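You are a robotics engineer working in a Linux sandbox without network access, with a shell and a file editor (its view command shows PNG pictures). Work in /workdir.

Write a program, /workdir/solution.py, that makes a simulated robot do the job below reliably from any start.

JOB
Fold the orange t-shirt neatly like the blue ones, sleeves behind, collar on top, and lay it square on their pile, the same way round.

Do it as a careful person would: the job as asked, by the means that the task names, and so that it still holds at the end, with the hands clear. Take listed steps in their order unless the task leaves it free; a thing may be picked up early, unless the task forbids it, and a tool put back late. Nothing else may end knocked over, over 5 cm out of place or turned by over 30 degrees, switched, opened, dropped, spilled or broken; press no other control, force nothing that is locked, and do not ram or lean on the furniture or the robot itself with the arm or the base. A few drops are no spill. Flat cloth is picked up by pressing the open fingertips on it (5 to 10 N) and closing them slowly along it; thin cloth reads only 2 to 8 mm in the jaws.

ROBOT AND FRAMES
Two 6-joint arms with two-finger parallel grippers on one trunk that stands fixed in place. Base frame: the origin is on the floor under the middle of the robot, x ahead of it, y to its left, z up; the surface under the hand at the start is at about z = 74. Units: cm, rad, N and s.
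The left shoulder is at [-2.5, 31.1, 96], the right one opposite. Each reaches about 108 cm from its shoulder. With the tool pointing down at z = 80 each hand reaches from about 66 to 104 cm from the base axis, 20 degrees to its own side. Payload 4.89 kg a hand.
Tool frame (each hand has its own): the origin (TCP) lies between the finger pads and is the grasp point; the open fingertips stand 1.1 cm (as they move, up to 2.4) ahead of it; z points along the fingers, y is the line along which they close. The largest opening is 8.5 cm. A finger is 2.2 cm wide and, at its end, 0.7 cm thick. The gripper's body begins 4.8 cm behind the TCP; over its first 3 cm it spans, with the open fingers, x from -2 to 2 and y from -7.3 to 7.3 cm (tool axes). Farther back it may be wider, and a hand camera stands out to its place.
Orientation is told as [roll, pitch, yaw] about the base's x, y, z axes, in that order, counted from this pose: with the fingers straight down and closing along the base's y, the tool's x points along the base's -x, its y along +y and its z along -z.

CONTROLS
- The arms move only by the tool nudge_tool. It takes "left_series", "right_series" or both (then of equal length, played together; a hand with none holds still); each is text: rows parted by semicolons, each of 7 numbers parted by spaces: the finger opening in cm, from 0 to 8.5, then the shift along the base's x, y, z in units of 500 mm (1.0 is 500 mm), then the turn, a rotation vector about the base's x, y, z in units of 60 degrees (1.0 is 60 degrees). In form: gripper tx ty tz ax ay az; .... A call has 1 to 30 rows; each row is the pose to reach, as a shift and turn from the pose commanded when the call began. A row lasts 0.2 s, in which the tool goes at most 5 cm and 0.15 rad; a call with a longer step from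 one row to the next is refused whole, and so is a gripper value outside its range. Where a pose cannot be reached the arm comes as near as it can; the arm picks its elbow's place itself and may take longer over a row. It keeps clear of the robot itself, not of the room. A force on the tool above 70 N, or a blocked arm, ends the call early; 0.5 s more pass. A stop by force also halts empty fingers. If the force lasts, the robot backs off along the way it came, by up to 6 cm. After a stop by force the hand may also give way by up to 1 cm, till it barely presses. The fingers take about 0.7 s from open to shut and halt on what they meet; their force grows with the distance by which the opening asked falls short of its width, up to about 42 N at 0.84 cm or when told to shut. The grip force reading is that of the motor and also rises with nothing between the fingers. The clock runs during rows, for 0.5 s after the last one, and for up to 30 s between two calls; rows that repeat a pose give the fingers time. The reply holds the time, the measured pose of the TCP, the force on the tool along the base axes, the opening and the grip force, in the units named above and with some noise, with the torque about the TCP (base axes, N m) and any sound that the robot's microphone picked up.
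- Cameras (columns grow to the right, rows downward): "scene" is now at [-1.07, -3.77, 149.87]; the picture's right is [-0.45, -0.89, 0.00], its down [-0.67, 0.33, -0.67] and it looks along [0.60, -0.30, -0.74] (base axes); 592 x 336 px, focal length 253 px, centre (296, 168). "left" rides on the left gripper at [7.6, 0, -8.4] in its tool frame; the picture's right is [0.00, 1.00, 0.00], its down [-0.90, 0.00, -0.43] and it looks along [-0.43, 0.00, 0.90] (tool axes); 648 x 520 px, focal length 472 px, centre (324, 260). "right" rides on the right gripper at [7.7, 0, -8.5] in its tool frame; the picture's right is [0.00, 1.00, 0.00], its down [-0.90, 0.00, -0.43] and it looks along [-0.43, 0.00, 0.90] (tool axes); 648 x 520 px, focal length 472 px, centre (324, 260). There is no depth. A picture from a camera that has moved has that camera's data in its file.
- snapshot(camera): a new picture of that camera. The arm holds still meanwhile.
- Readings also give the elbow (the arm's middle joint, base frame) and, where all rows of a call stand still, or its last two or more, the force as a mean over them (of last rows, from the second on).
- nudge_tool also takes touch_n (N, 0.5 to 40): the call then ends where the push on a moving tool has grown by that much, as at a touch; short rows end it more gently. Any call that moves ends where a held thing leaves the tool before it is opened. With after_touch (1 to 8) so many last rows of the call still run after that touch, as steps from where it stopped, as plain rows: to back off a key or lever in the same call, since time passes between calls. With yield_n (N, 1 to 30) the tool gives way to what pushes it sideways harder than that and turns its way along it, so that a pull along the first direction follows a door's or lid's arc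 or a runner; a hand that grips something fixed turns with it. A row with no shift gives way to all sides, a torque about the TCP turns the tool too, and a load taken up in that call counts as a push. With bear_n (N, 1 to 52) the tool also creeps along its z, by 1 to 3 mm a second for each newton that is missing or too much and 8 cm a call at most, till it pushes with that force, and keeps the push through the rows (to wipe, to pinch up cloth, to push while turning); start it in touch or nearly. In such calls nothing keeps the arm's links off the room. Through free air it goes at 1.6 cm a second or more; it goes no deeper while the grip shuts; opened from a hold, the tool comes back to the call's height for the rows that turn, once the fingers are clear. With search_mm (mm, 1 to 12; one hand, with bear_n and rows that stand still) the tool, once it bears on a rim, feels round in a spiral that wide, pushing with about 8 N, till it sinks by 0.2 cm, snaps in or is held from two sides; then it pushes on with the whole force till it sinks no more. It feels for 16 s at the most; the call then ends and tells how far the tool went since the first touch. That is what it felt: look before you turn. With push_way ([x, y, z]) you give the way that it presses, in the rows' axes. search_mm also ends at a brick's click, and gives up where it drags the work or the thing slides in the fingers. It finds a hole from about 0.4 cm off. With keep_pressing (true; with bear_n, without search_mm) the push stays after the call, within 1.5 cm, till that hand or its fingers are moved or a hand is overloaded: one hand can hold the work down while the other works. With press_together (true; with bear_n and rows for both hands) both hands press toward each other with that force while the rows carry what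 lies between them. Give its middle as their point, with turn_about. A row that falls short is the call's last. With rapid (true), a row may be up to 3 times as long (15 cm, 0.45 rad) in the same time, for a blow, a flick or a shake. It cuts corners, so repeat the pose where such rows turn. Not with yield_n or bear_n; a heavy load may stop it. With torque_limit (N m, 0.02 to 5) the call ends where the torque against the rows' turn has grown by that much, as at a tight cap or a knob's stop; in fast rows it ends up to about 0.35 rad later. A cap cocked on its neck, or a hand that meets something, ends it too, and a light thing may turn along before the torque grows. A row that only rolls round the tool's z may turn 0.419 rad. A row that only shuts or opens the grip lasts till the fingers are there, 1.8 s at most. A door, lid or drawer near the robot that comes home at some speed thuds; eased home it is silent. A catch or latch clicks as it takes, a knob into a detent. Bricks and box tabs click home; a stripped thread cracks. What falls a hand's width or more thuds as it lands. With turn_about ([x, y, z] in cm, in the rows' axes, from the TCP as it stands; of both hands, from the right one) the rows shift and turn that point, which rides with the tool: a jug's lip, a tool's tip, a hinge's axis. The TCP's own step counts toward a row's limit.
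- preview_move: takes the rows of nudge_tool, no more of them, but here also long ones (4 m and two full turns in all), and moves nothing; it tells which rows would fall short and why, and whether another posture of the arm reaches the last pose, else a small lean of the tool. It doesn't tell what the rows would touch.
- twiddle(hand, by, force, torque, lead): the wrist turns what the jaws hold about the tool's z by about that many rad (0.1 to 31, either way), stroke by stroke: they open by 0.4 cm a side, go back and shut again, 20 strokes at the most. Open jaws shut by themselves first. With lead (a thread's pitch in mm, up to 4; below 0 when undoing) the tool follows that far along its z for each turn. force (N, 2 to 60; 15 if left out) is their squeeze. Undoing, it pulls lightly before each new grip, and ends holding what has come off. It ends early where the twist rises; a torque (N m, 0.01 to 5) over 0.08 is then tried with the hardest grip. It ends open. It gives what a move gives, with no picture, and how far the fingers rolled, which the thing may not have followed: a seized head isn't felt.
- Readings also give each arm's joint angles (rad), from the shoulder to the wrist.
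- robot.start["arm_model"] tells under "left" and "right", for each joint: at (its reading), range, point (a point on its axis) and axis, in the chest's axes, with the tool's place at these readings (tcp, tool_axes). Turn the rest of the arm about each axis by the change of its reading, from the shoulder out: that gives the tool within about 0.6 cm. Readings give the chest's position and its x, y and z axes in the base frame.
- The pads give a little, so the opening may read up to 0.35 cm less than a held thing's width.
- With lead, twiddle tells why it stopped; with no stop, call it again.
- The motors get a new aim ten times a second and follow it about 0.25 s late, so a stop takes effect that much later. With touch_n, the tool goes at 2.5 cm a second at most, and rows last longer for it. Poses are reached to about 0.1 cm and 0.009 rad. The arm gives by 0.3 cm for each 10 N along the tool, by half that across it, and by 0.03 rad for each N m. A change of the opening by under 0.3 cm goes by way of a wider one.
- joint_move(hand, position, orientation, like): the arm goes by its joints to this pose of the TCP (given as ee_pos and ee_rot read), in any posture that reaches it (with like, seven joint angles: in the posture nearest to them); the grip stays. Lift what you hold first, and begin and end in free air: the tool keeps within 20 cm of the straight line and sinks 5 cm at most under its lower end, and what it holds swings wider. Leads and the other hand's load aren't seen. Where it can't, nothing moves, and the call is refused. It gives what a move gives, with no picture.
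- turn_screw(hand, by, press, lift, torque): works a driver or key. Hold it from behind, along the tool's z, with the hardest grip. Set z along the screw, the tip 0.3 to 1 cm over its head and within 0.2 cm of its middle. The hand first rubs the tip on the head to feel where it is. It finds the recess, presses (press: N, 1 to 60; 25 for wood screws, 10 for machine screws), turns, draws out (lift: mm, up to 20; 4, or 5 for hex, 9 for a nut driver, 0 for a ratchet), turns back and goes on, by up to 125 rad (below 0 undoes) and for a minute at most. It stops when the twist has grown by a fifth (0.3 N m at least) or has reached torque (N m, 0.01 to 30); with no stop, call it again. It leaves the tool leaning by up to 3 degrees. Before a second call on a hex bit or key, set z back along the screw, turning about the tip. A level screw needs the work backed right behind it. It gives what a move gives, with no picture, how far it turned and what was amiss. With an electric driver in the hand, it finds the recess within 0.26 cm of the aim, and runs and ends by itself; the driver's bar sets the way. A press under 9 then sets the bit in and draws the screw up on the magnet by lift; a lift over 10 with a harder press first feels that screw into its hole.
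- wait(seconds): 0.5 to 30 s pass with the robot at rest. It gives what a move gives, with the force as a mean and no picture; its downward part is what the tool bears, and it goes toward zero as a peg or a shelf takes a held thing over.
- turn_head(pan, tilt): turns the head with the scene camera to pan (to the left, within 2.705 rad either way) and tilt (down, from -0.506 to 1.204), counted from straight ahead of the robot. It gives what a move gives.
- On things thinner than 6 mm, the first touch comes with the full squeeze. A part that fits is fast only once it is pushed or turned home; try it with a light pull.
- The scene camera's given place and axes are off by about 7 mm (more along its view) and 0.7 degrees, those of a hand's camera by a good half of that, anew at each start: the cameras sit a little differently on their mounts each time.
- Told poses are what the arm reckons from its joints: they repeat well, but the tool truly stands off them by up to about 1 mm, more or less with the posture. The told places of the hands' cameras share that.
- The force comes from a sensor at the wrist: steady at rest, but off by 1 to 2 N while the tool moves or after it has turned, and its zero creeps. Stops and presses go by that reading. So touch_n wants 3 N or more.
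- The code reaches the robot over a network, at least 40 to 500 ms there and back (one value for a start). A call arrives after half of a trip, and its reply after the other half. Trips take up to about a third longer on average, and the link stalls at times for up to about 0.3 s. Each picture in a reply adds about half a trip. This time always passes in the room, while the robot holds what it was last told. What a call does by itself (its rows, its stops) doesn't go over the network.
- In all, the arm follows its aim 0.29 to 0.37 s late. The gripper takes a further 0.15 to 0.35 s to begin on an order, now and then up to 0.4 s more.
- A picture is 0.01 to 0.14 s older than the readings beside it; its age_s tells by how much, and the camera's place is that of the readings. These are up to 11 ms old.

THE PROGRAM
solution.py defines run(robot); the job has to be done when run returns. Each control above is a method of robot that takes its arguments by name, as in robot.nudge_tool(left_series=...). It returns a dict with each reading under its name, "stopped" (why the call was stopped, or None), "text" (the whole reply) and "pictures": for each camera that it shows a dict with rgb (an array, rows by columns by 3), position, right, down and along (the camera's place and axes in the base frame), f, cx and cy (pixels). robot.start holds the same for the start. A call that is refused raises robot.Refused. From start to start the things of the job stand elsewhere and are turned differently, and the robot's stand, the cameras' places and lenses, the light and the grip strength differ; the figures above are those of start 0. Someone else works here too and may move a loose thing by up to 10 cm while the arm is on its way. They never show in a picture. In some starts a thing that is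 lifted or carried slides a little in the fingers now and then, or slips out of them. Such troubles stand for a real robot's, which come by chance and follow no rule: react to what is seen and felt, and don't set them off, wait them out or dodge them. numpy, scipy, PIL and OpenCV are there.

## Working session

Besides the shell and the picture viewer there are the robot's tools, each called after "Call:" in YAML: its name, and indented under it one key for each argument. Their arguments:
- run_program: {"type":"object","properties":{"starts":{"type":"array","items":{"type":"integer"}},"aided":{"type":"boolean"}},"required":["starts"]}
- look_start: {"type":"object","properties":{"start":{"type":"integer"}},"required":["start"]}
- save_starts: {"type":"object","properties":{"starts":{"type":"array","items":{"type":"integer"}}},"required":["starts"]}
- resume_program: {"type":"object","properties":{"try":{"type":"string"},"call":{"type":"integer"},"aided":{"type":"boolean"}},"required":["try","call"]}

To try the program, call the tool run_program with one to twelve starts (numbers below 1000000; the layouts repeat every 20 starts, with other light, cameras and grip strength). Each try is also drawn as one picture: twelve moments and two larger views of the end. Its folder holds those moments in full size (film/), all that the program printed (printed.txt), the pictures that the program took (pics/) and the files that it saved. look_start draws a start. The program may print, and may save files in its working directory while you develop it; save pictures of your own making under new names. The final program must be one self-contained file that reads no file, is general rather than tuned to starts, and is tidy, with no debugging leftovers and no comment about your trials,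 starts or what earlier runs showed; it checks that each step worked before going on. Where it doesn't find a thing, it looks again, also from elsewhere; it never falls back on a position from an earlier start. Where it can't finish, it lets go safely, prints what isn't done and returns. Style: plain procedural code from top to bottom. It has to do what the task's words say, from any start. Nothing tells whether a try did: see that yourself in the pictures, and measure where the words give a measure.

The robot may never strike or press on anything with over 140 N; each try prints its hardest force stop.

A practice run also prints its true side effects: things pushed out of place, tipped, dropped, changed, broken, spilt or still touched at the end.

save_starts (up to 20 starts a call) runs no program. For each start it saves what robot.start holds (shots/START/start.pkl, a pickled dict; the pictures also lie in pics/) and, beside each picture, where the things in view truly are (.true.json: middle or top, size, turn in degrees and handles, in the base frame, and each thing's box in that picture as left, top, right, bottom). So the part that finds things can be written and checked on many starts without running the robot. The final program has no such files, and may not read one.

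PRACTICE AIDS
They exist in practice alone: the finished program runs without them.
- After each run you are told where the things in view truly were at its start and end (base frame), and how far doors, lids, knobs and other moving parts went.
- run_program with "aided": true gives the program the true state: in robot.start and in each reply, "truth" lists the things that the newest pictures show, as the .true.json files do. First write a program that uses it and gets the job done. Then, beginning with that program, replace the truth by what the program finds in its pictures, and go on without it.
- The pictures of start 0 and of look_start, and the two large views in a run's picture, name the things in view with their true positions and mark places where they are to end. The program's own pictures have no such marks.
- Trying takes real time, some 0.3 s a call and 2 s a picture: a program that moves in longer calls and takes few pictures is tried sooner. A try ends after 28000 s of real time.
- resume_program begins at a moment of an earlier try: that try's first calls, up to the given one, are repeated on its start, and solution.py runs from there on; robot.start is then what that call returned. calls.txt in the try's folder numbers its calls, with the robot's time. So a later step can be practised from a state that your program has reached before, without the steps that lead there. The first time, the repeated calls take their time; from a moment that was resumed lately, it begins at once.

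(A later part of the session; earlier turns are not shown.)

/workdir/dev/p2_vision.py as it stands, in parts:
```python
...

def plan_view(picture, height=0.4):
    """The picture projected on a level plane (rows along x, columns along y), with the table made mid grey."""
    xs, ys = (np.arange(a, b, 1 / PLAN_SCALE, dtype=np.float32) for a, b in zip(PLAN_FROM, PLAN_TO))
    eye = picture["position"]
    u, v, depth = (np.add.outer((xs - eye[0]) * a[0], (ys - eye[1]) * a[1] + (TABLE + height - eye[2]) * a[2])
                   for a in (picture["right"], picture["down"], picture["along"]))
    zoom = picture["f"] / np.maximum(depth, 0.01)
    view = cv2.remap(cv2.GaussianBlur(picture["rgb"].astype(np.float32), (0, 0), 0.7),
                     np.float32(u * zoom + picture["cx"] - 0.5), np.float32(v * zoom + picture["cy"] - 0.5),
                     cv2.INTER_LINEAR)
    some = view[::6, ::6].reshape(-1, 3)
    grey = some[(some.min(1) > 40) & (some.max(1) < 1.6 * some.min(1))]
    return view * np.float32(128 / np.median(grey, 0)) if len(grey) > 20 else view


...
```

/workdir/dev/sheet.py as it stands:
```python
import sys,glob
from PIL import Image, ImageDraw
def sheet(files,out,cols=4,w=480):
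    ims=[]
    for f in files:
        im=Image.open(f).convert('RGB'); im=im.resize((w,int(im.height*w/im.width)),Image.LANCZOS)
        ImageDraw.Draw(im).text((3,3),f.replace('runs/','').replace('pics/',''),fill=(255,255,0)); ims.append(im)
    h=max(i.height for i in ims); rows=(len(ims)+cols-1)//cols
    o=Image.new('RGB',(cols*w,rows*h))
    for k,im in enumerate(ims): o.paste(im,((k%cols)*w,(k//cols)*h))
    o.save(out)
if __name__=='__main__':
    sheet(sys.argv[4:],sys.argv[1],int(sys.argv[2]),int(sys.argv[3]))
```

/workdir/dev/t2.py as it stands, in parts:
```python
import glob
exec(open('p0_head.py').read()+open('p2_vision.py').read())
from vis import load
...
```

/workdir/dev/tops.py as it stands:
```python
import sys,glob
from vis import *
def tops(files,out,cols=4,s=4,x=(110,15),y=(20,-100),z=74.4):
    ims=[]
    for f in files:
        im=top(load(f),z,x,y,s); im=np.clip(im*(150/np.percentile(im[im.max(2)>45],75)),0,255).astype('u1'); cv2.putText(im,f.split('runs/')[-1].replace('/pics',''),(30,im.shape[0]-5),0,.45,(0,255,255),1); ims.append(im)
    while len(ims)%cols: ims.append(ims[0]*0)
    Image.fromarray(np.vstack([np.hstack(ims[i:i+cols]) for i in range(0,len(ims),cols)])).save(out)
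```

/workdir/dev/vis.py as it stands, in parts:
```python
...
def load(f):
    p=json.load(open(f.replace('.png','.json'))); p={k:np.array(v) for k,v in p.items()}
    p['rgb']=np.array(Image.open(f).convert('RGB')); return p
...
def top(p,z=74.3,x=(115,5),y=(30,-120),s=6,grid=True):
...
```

```bash
cd /workdir/dev; cat >> tops.py <<'E'
def crops(items,out,cols=4,s=7,size=(60,60)):
    """items: (file,z); centred on the orange patch"""
    ims=[]
    for f,z in items:
        p=load(f); v=top(p,z,(120,10),(30,-125),2).astype(float); m=(v[...,0]>1.6*v[...,1]+5)&(v[...,0]>2.2*v[...,2])
        r,c=np.nonzero(m); cx,cy=(120-np.median(r)/2,30-np.median(c)/2) if len(r) else (60,-80)
        cx,cy=int(cx),int(cy)
        im=top(p,z,(cx+size[0]//2,cx-size[0]//2),(cy+size[1]//2,cy-size[1]//2),s); im=np.clip(im*(170/np.percentile(im[im.max(2)>45],80)),0,255).astype('u1'); cv2.putText(im,f.split('runs/')[-1].replace('/pics',''),(30,im.shape[0]-5),0,.45,(0,255,255),1); ims.append(im)
    while len(ims)%cols: ims.append(ims[0]*0)
    Image.fromarray(np.vstack([np.hstack(ims[i:i+cols]) for i in range(0,len(ims),cols)])).save(out)
def pics(run,n,cam='right'): return sorted(glob.glob(f'../runs/{run}_start{n}/pics/*{cam}.png'))
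E
python3 - <<'E'
from tops import *
ns=(0,1,2,3,4,7,19,8,10,16)
crops([(pics('012',n)[5],75) for n in ns+(12,)],'/tmp/a.png',cols=4,s=6,size=(76,76))
crops([(pics('012',n)[6],75.5) for n in ns],'/tmp/b.png',cols=5,s=7,size=(54,54))
crops([(pics('012',n)[7],78.5) for n in ns],'/tmp/c.png',cols=5,s=7,size=(54,54))
E
```

```text
(no output)
```

View /tmp/a.png

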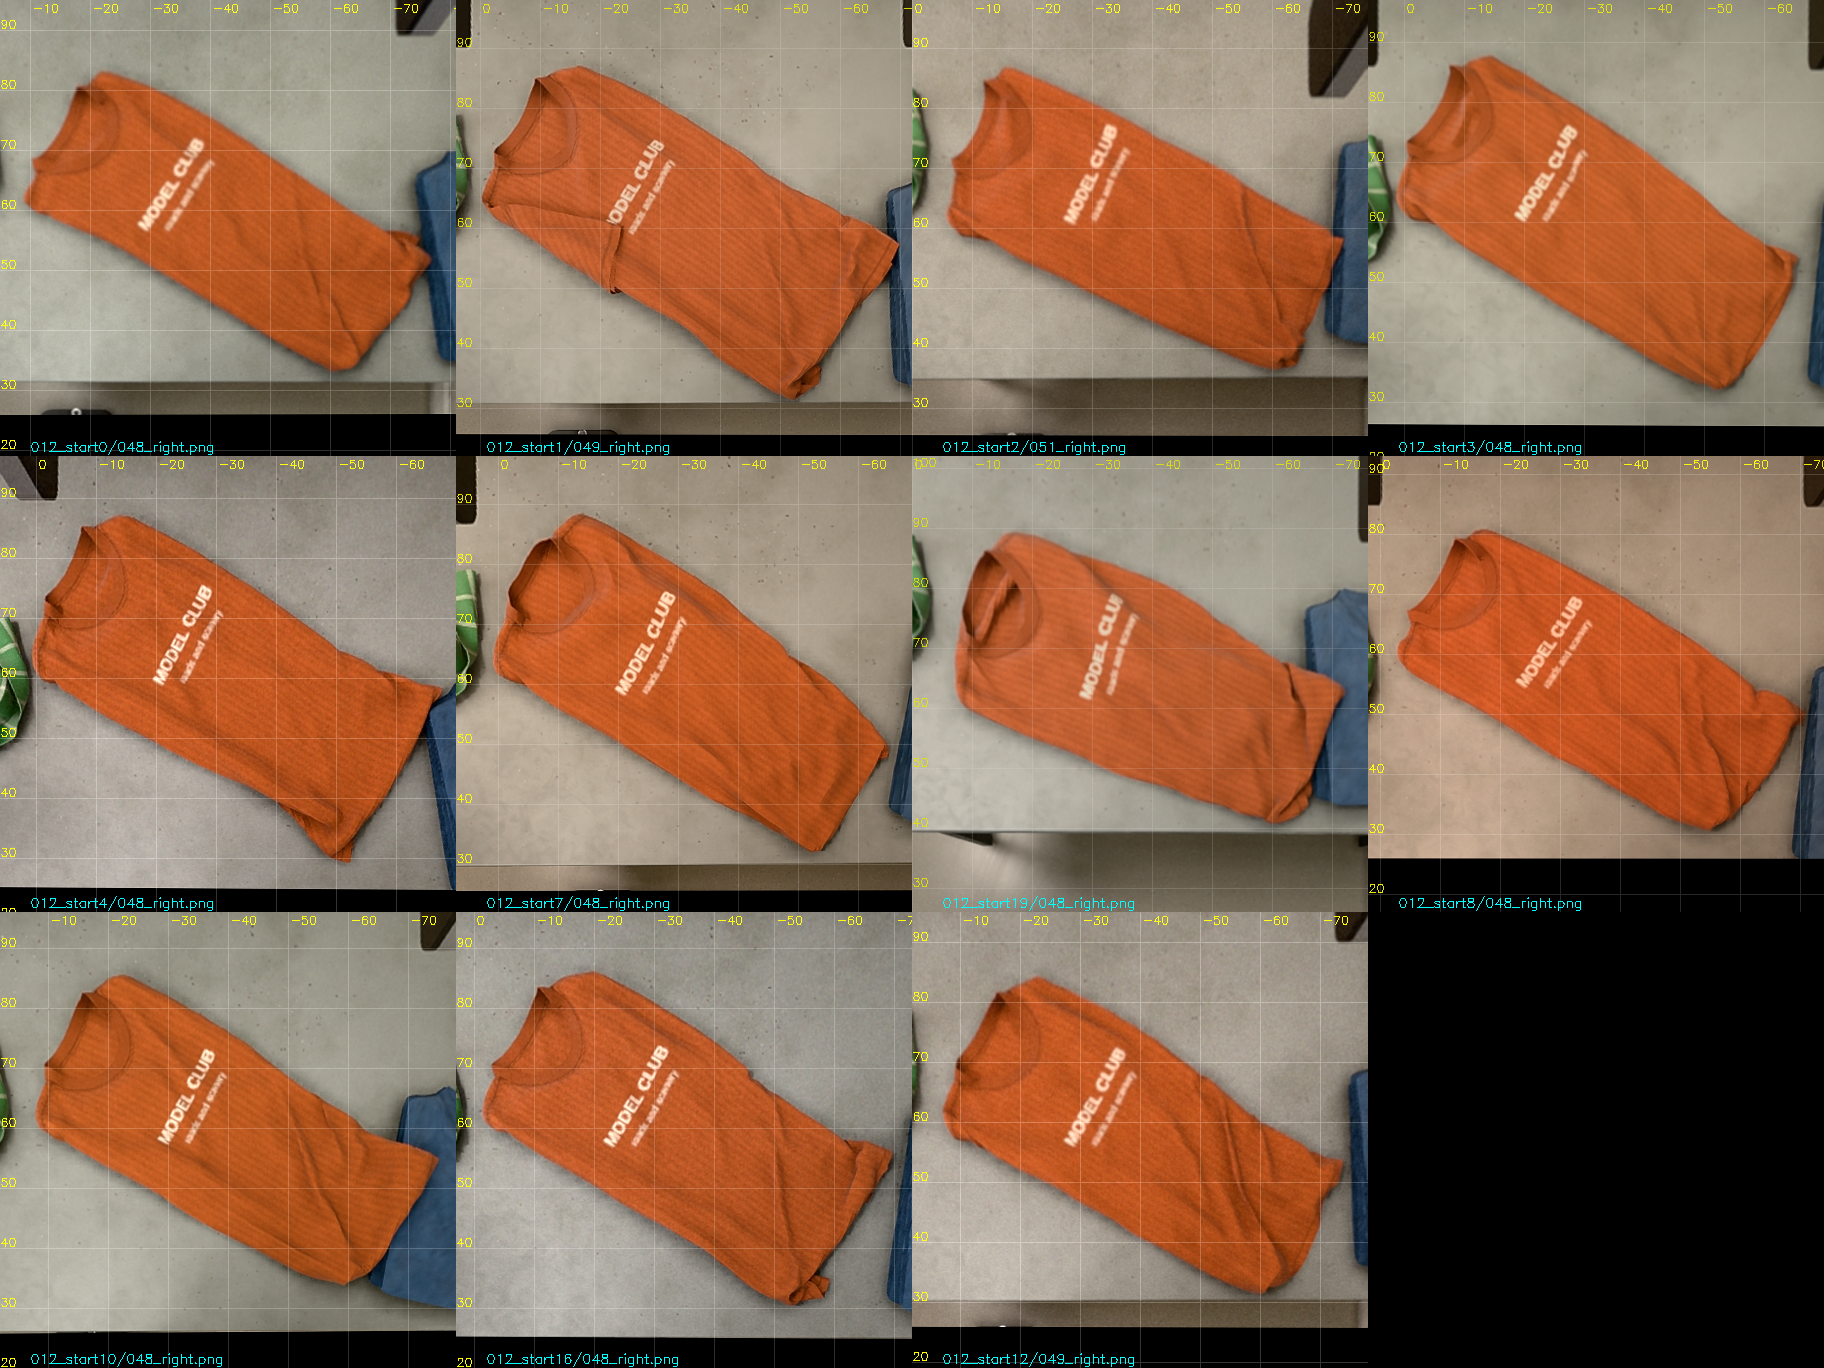

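View /tmp/b.png

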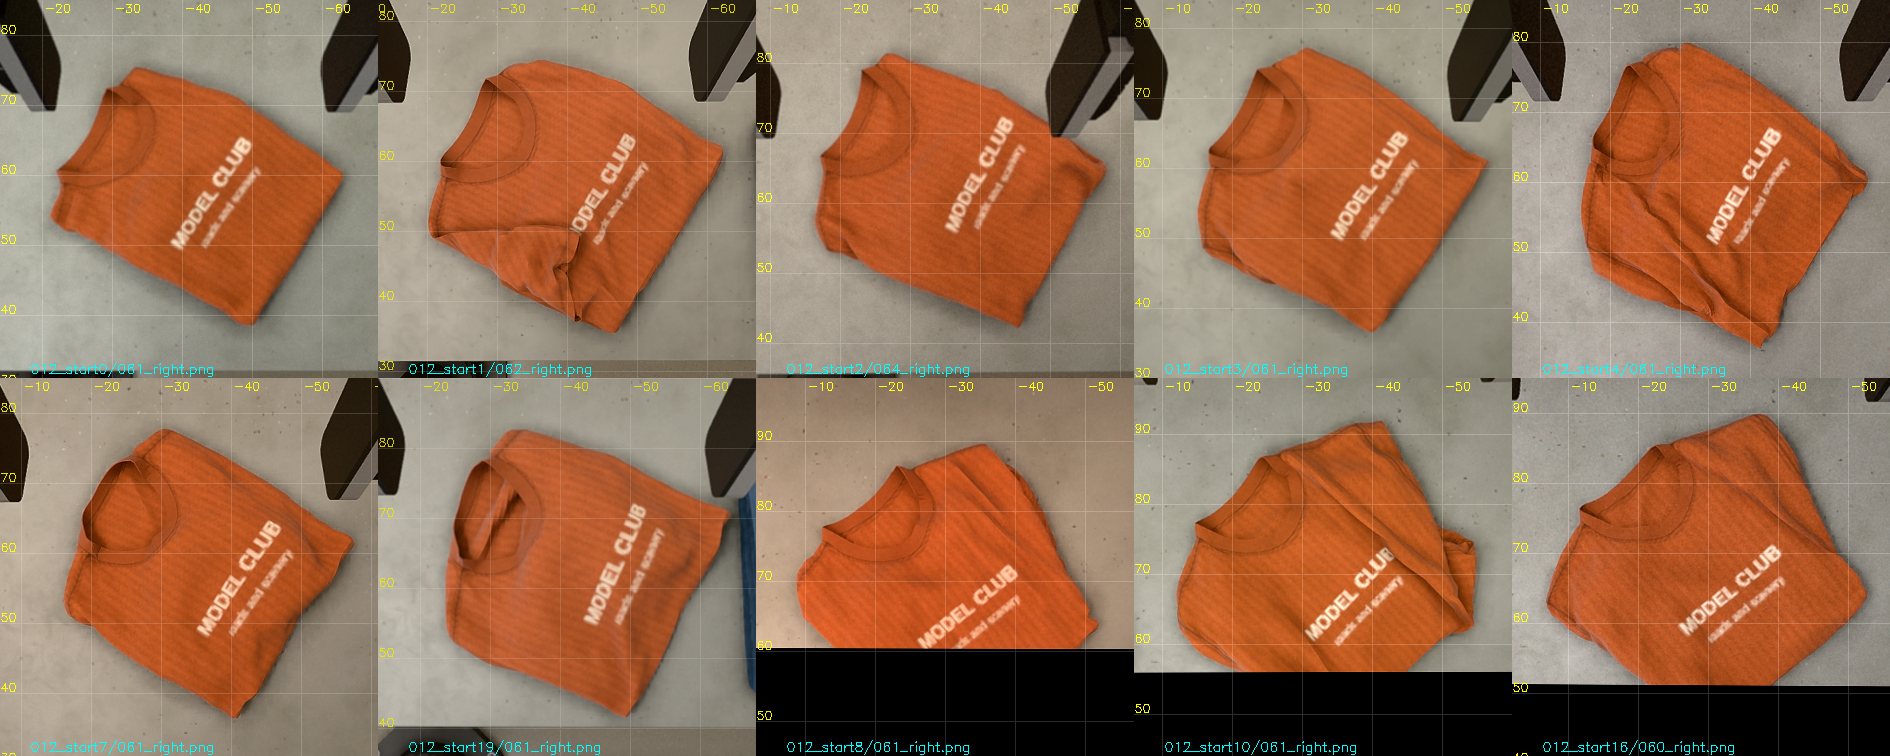

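View /tmp/c.png

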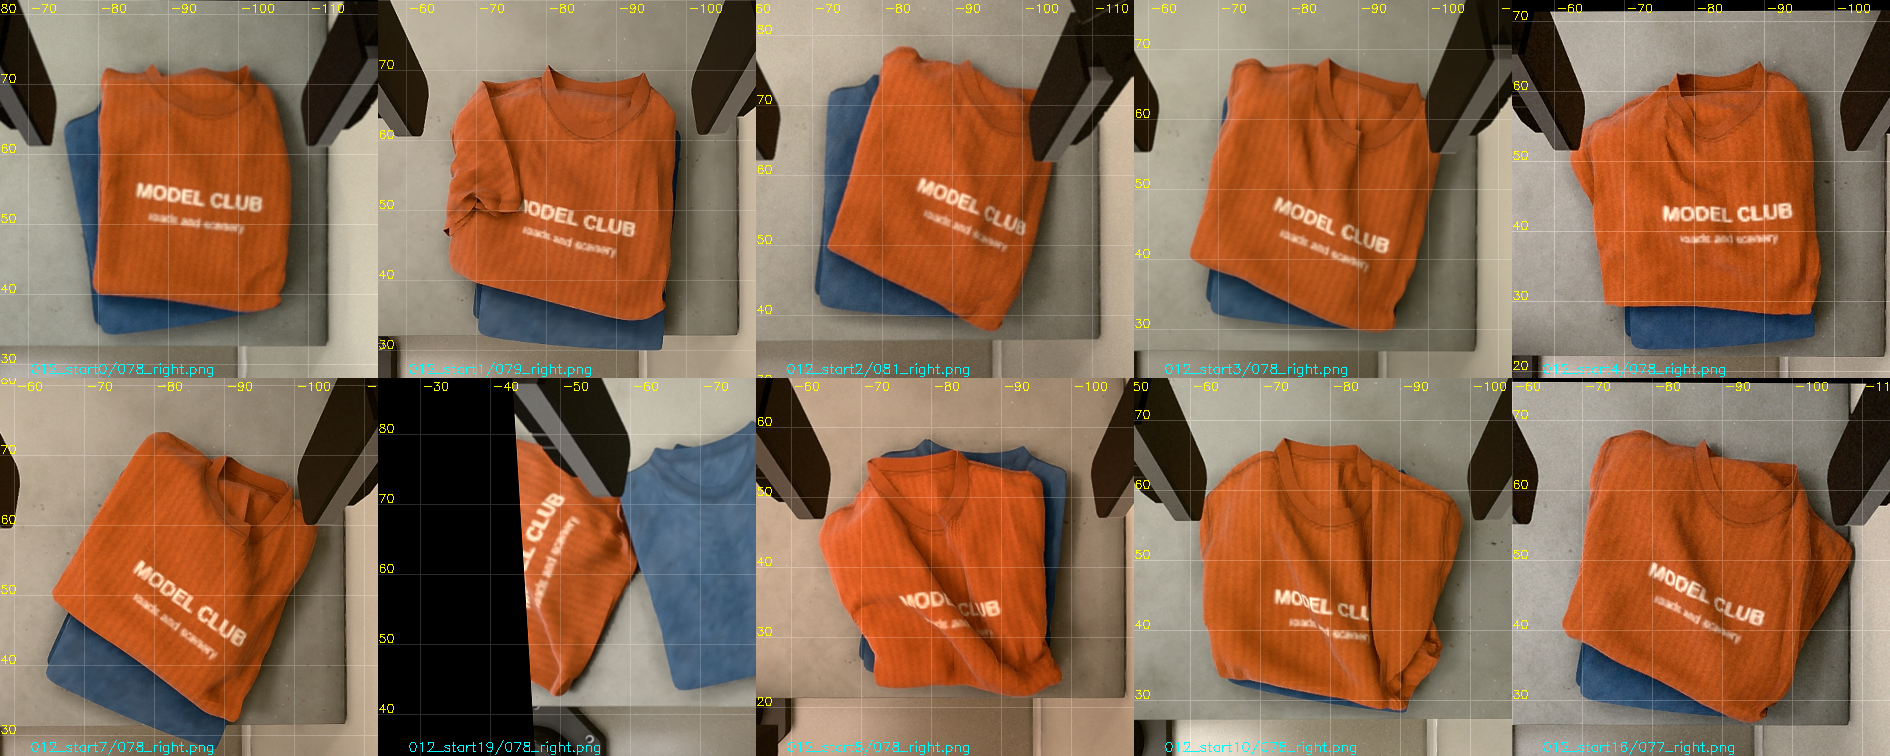

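```bash
cd /workdir/dev; python3 -c "import matplotlib; print(matplotlib.__version__)"; cat >> tops.py <<'E'
G={}; exec(open('p0_head.py').read()+open('p1_motion.py').read()+open('p2_vision.py').read(),G)
def upright(f,z,near,size=(76,44),s=8):
    p=load(f); view=G['plan_view'](p,z); b=G['outline'](view,'orange'); box=G['fit_box'](b,near)
    a,c=np.meshgrid(np.arange(size[0]/2,-size[0]/2,-1/s),np.arange(size[1]/2,-size[1]/2,-1/s),indexing='ij')
    xy=box[0]+np.stack([a,c],-1)@G['axes'](box[1]); P=np.dstack([xy,np.full(a.shape,74+z)])-p['position']
    d=P@p['along']; im=cv2.remap(p['rgb'],np.float32(P@p['right']/d*p['f']+p['cx']-.5),np.float32(P@p['down']/d*p['f']+p['cy']-.5),cv2.INTER_CUBIC)
    im=np.clip(im*(200/np.percentile(im[...,0],80)),0,255).astype('u1'); h,w=im.shape[:2]
    for k in (-14,0,14): 
        for r in range(0,h,8): cv2.circle(im,(int(w/2+k*s),r),0,(0,255,255),1)
    for k in (-18,18):
        for r in range(0,w,8): cv2.circle(im,(r,int(h/2+k*s)),0,(0,255,255),1)
    cv2.putText(im,f.split('runs/')[-1].split('/')[0]+' %.1f x %.1f  %.0f'%(box[2],box[3],box[1]),(3,12),0,.45,(255,255,0),1); return im
def grid(ims,out,cols):
    ims=list(ims)
    while len(ims)%cols: ims.append(ims[0]*0)
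    Image.fromarray(np.vstack([np.hstack(ims[i:i+cols]) for i in range(0,len(ims),cols)])).save(out)
E
python3 - <<'E'
from tops import *
ns=(0,2,3,7,4,19)
grid([np.vstack([upright(pics('012',n)[5],.7,60,(72,42),7),upright(pics('012',n)[6],1.2,60,(44,42),7)]) for n in ns],'/tmp/a.png',6)
tops([f for n in (0,2,7) for f in pics('012',n,'left')[-4:]],'/tmp/b.png',cols=4,s=5,x=(100,20),y=(-35,-120),z=78.5)
E
python3 sheet.py /tmp/c.png 4 480 $(for n in 0 3 7 4; do ls ../runs/012_start$n/pics/*scene.png | tail -2; done)
```

```text
Traceback (most recent call last):
  File "<string>", line 1, in <module>
    import matplotlib; print(matplotlib.__version__)
    ^^^^^^^^^^^^^^^^^
ModuleNotFoundError: No module named 'matplotlib'
```

View /tmp/a.png

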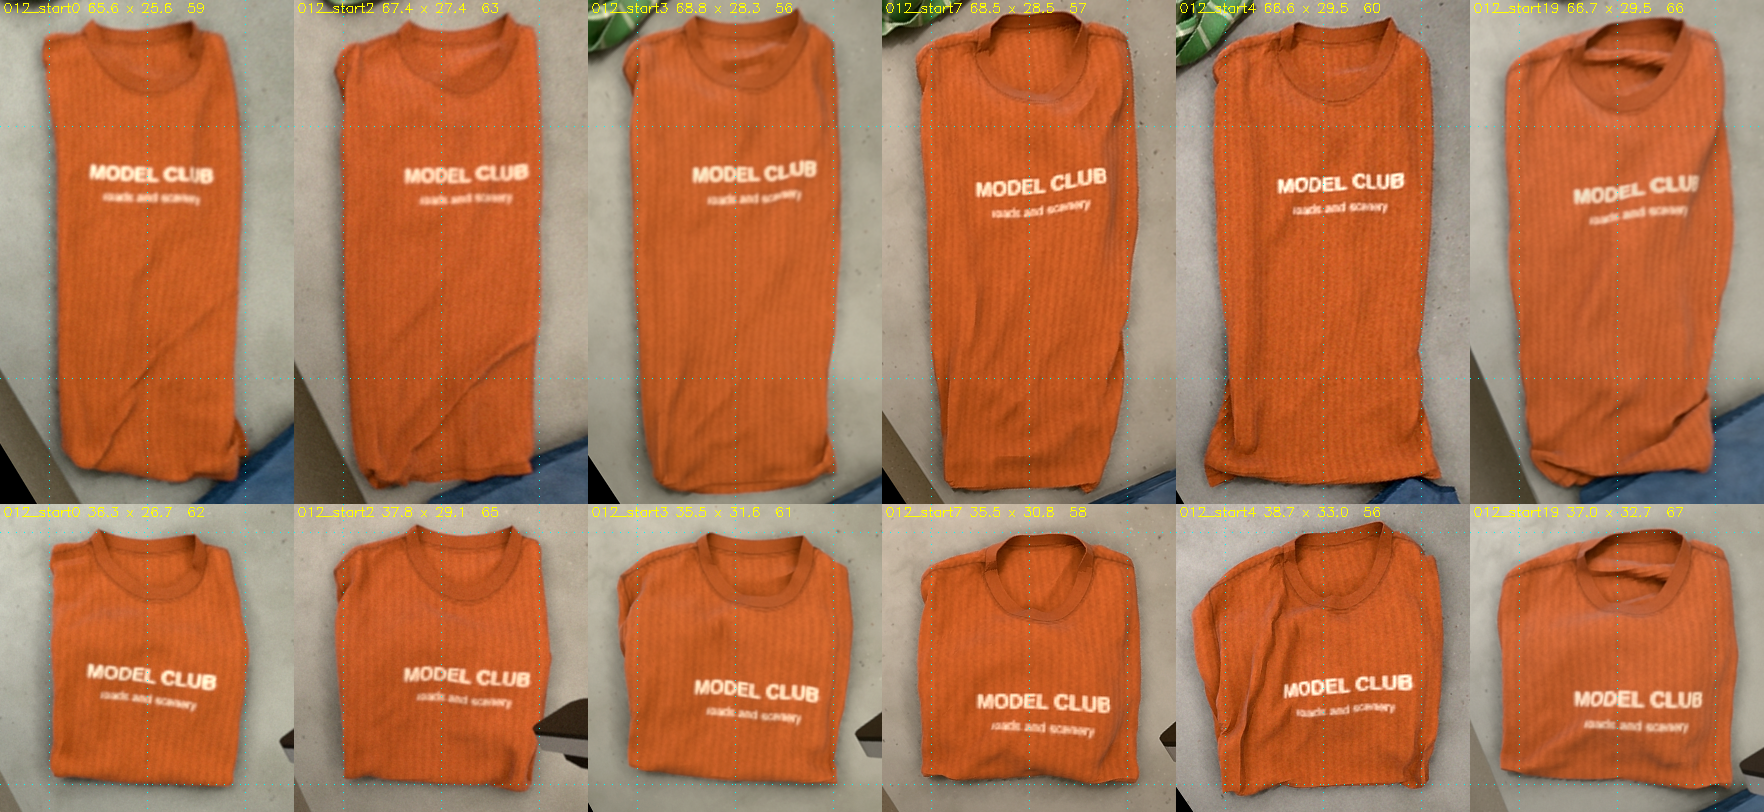

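View /tmp/b.png

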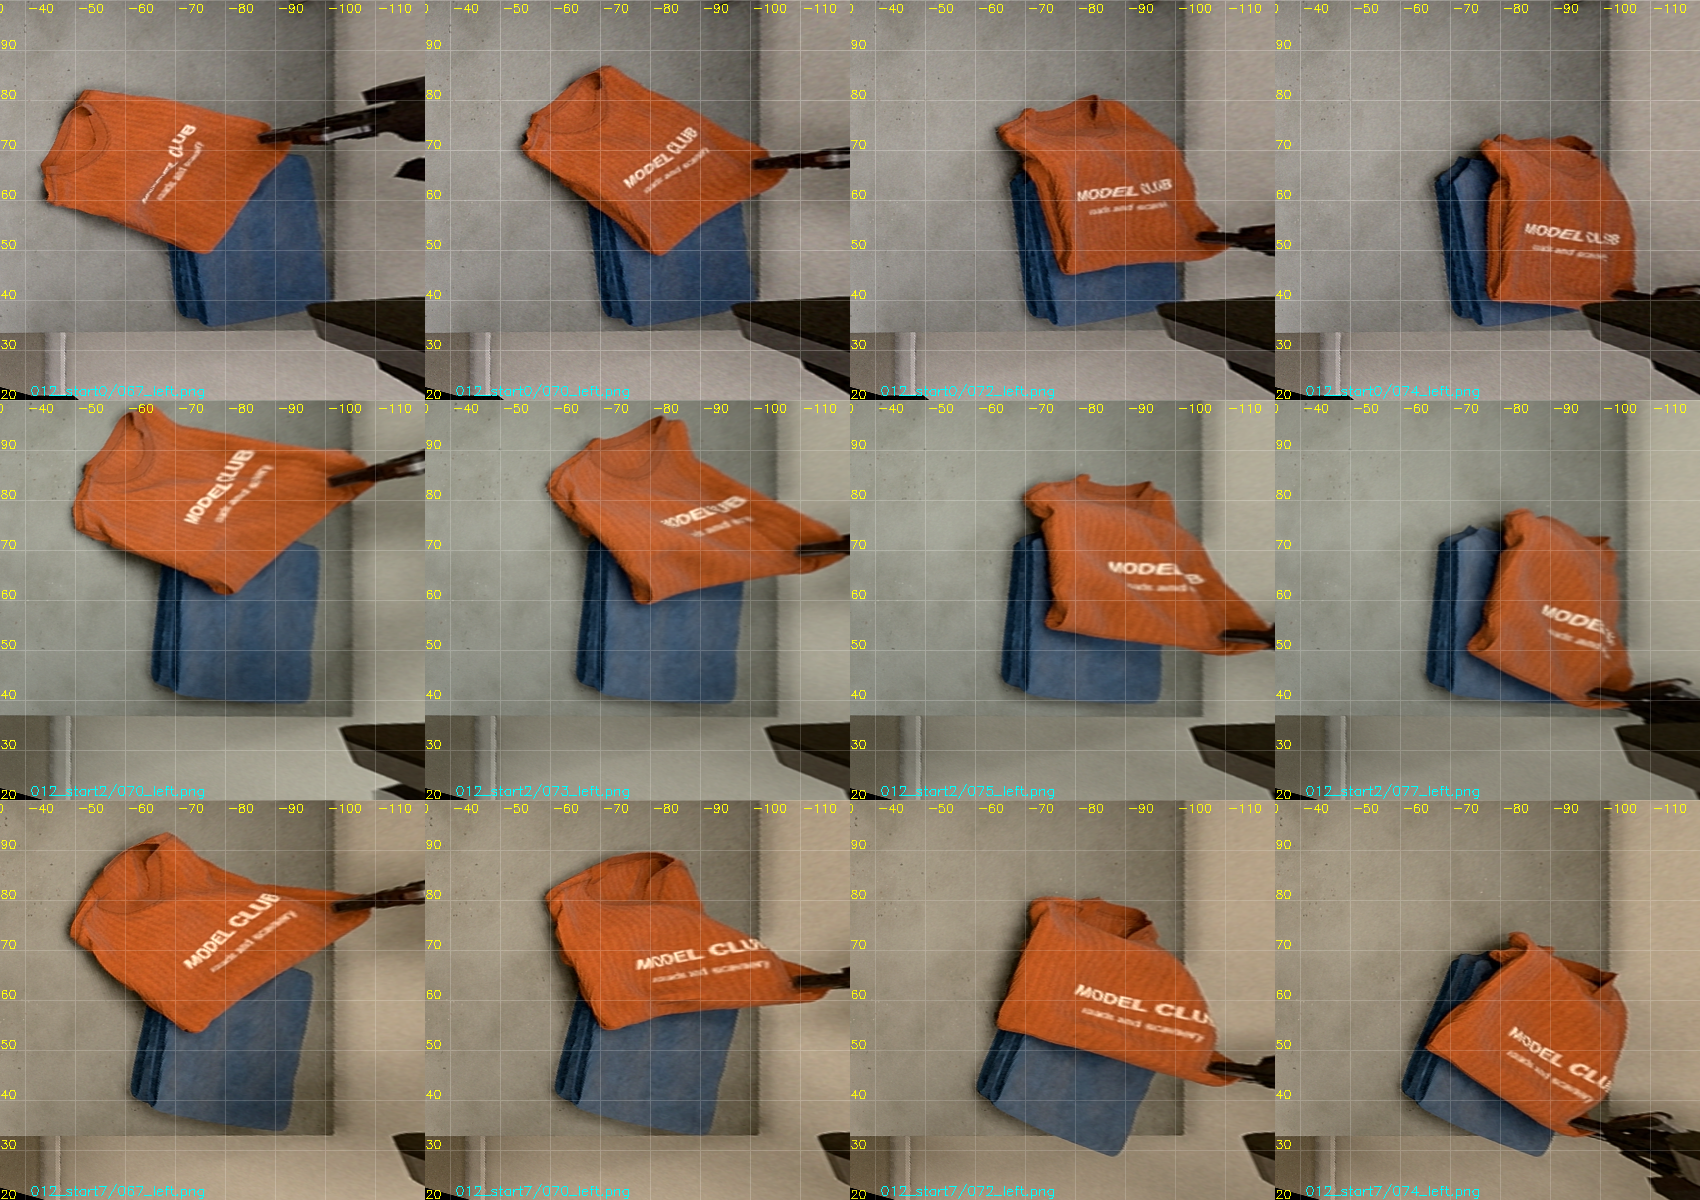

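View /tmp/c.png

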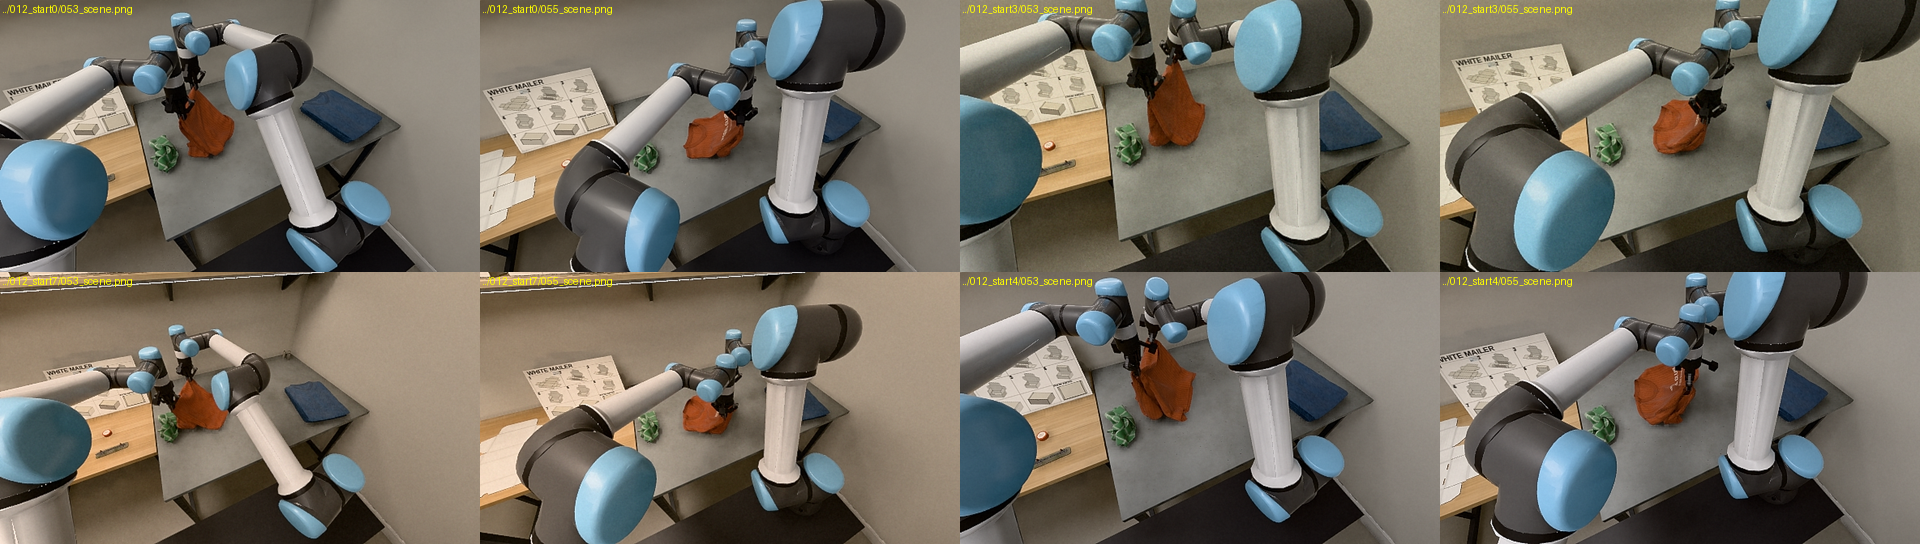

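```bash
cd /workdir/dev; python3 - <<'E'
from tops import *
from sheet import sheet
ns=(0,1,2,3,4,7,19,8,10,16,12)
tops([pics('012',n)[4] for n in ns],'/tmp/a.png',cols=6,s=4,x=(100,25),y=(15,-65))
f=sorted(glob.glob('../runs/012_start9/film/*'))
print(f)
sheet(f[4:12]+pics('012',9,'left')[-1:]+pics('012',12,'left')[1:2]+pics('012',9,'scene')[-1:]+pics('012',9)[1:2],'/tmp/b.png',4,480)
E
cat ../runs/012_start9/log.txt | head -4;  for n in 0 1 2 3 7 12; do grep -e '\] pinch 1' -e shoulders -e span -e 'z laid' -e '\] hem ' ../runs/012_start$n/log.txt | cut -c14-; done; tail -5 ../runs/012_start12/log.txt
```

```text
['../runs/012_start9/film/00_0s.png', '../runs/012_start9/film/01_7s.png', '../runs/012_start9/film/02_7s.png', '../runs/012_start9/film/03_12s.png', '../runs/012_start9/film/04_12s.png', '../runs/012_start9/film/05_23s.png', '../runs/012_start9/film/06_23s.png', '../runs/012_start9/film/07_31s.png', '../runs/012_start9/film/08_31s.png', '../runs/012_start9/film/09_31s.png', '../runs/012_start9/film/10_31s.png', '../runs/012_start9/film/11_31s.png']
9 1 3 1 35 23 8
[   11   7.4] survey         L [40.0, 24.0, 106.0] 8.51 [-1.5, 1.1, 1.8] R [53.6, -94.6, 118.0] 8.51 [0.0, -0.2, -0.2] 34.2 -12.4
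[  206  16.4] pinch 1        L [40.0, 24.0, 106.0] 8.51 [-1.8, 0.6, 1.5] R [49.8, -47.7, 74.7] 0.81 [1.1, 0.1, 7.8]
[  521  26.1] trail          L [51.3, -13.3, 104.0] 8.51 [-2.4, 1.7, 2.7] R [56.1, -67.4, 121.6] 0.76 [-0.4, 1.2, -2.3]
 pinch 1        L [40.0, 24.0, 106.0] 8.51 [0.2, -0.4, 0.7] R [49.6, -40.6, 74.3] 0.88 [-0.2, -0.6, 7.3]
 shoulders      L [55.5, -45.1, 74.6] 0.29 [-1.0, -1.7, 7.4] R [81.3, -66.0, 74.3] 0.29 [3.2, 0.6, 7.4]
 hem            L [82.9, -17.4, 97.0] 0.29 [1.0, 0.9, 0.3] R [40.0, -34.4, 116.0] 8.51 [0.9, 1.3, -1.2] [40.7, -11.5] [41.2, -49.2]
 hem pinch      L [82.9, -17.4, 97.0] 0.29 [1.0, 1.1, 0.4] R [40.7, -17.5, 74.8] 0.67 [1.4, 2.6, 6.9] [38.4, -17.5]
 span           L [61.6, -8.2, 126.9] 0.24 [-0.8, -1.2, -0.3] R [32.7, -57.9, 126.7] 0.35 [0.9, 1.3, -0.9] 56.5
 z laid         L [63.5, -9.8, 76.6] 0.24 [-0.7, -1.2, -0.2] R [35.2, -58.8, 76.5] 0.35 [0.7, 0.4, 0.4]
 pinch 1        L [40.0, 24.0, 106.0] 8.51 [0.8, 1.1, 0.5] R [41.8, -33.1, 74.5] 0.79 [1.9, 0.9, 7.9]
 shoulders      L [56.8, -32.8, 74.2] 0.53 [-0.4, -2.9, 7.3] R [81.6, -55.0, 74.4] 0.40 [-1.4, -4.5, 7.5]
 hem            L [82.9, -11.1, 97.1] 0.23 [0.2, 1.0, 2.4] R [40.0, -28.1, 115.9] 8.48 [-1.2, -1.3, 0.5] [39.9, -4.1] [39.1, -44.5]
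 hem pinch      L [82.9, -11.1, 97.1] 0.23 [0.0, 1.3, 2.2] R [40.6, -10.9, 74.4] 0.43 [-3.0, -5.1, 6.8] [37.6, -11.0]
 span           L [64.2, -0.9, 126.9] 0.23 [-1.0, -2.0, -0.4] R [32.9, -50.9, 126.7] 0.40 [1.6, 2.3, 0.1] 58.0
 z laid         L [66.0, -2.6, 76.5] 0.23 [-0.1, -1.9, -0.5] R [35.2, -51.9, 76.6] 0.40 [0.4, 0.5, -0.2]
 pinch 1        L [40.0, 24.0, 106.0] 8.53 [-0.7, 1.2, -1.9] R [55.3, -44.3, 74.6] 0.68 [7.3, -1.2, 8.7]
 shoulders      L [59.9, -34.3, 74.2] 0.28 [-0.2, -2.2, 6.2] R [82.2, -58.9, 74.2] 0.37 [-8.7, 3.0, 7.1]
 hem            L [84.4, -15.6, 97.1] 0.28 [-1.3, 1.1, -0.2] R [41.4, -32.5, 116.0] 8.53 [-4.4, 2.0, 0.4] [39.5, -7.1] [41.3, -51.1]
 hem pinch      L [84.4, -15.6, 97.1] 0.28 [-1.1, 1.6, -0.7] R [39.7, -15.6, 74.4] 0.47 [-2.5, 1.4, 6.2] [37.4, -15.6]
 span           L [64.6, -5.1, 127.0] 0.28 [-1.4, -2.6, -0.8] R [36.0, -58.8, 126.7] 0.43 [1.2, 2.4, -1.2] 59.9
 z laid         L [66.6, -6.7, 76.5] 0.25 [-0.4, -1.5, -0.2] R [38.4, -59.6, 76.4] 0.43 [1.0, 1.0, -0.4]
 pinch 1        L [39.9, 23.9, 106.0] 8.53 [0.2, -1.5, 0.3] R [46.2, -31.5, 74.7] 0.84 [1.2, -0.1, 7.8]
 shoulders      L [48.6, -34.2, 74.2] 0.43 [-0.8, -1.0, 6.8] R [74.2, -55.7, 74.3] 0.43 [0.4, -0.5, 5.8]
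 hem            L [82.9, -10.8, 97.0] 0.24 [-1.8, 0.7, 0.4] R [40.0, -27.9, 116.0] 8.53 [0.0, 0.7, 0.5] [39.4, -7.4] [40.4, -41.4]
 hem pinch      L [83.0, -10.8, 97.0] 0.24 [-1.5, 0.0, 0.4] R [39.4, -13.4, 74.4] 0.59 [1.4, 1.5, 5.4] [37.0, -13.4]
 span           L [63.7, 0.7, 127.1] 0.24 [-1.4, -1.9, -1.1] R [31.6, -50.6, 126.6] 0.49 [1.4, 1.8, -0.5] 59.6
 z laid         L [65.6, -1.0, 76.5] 0.24 [0.1, -1.2, 0.1] R [34.1, -51.5, 76.5] 0.49 [1.5, 0.2, 0.2]
 pinch 1        L [40.0, 24.0, 106.0] 8.52 [0.5, -0.4, 0.3] R [56.8, -41.5, 74.6] 0.77 [2.4, -2.3, 6.7]
 shoulders      L [60.7, -24.1, 74.2] 0.29 [-0.5, -1.6, 6.2] R [78.9, -52.1, 74.2] 0.36 [-2.9, 1.8, 8.5]
 hem            L [82.9, -10.8, 97.0] 0.24 [-0.5, 0.5, 0.3] R [40.0, -27.9, 116.0] 8.47 [-0.6, 1.6, -0.5] [37.2, -6.0] [38.1, -42.8]
 hem pinch      L [82.9, -10.8, 97.0] 0.24 [-0.8, 0.9, -0.1] R [38.6, -11.9, 74.4] 0.60 [0.7, 2.3, 7.7] [36.2, -12.0]
 span           L [64.0, 0.0, 127.1] 0.29 [-0.7, -1.8, -0.5] R [31.5, -51.6, 126.6] 0.31 [1.0, 1.5, -0.6] 60.0
 z laid         L [65.8, -1.7, 76.6] 0.29 [0.1, -0.8, 0.2] R [34.0, -52.6, 76.6] 0.31 [0.4, 0.4, 0.3]
 pinch 1        L [40.0, 24.0, 105.9] 8.52 [1.2, 0.1, 0.7] R [49.5, -46.3, 74.3] 0.80 [-0.1, -2.8, 6.9]
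 shoulders      L [54.2, -40.4, 74.4] 0.24 [-0.7, -2.7, 7.0] R [78.8, -62.5, 74.3] 0.32 [2.4, 4.4, 6.3]
 hem            L [82.9, -16.2, 97.1] 0.24 [0.7, -0.7, 0.7] R [40.1, -33.2, 116.0] 8.48 [1.2, 2.8, 1.5] [42.6, -13.4] [40.9, -53.8]
 hem pinch      L [82.9, -16.2, 97.1] 0.24 [0.6, -0.4, 0.3] R [42.2, -19.5, 74.5] 0.76 [2.6, 3.0, 7.0] [40.0, -19.4]
 span           L [63.5, -5.9, 126.8] 0.24 [-1.1, -2.4, -0.7] R [32.0, -56.0, 126.7] 0.40 [1.6, 2.1, -1.0] 58.2
 z laid         L [65.3, -7.6, 76.5] 0.24 [-1.2, -1.4, -0.3] R [34.4, -56.9, 76.5] 0.40 [1.1, 0.9, 0.3]
  File "solution.py", line 168, in travel
    raise Trouble(f"the {hand} hand fell short")
<run_path>.Trouble: the left hand fell short

[ 2121 125.1] trouble        L [37.0, -50.3, 76.6] 4.04 [-2.5, 0.2, -2.6] R [58.0, -63.4, 76.5] 3.96 [-0.6, -0.6, 0.1]
```

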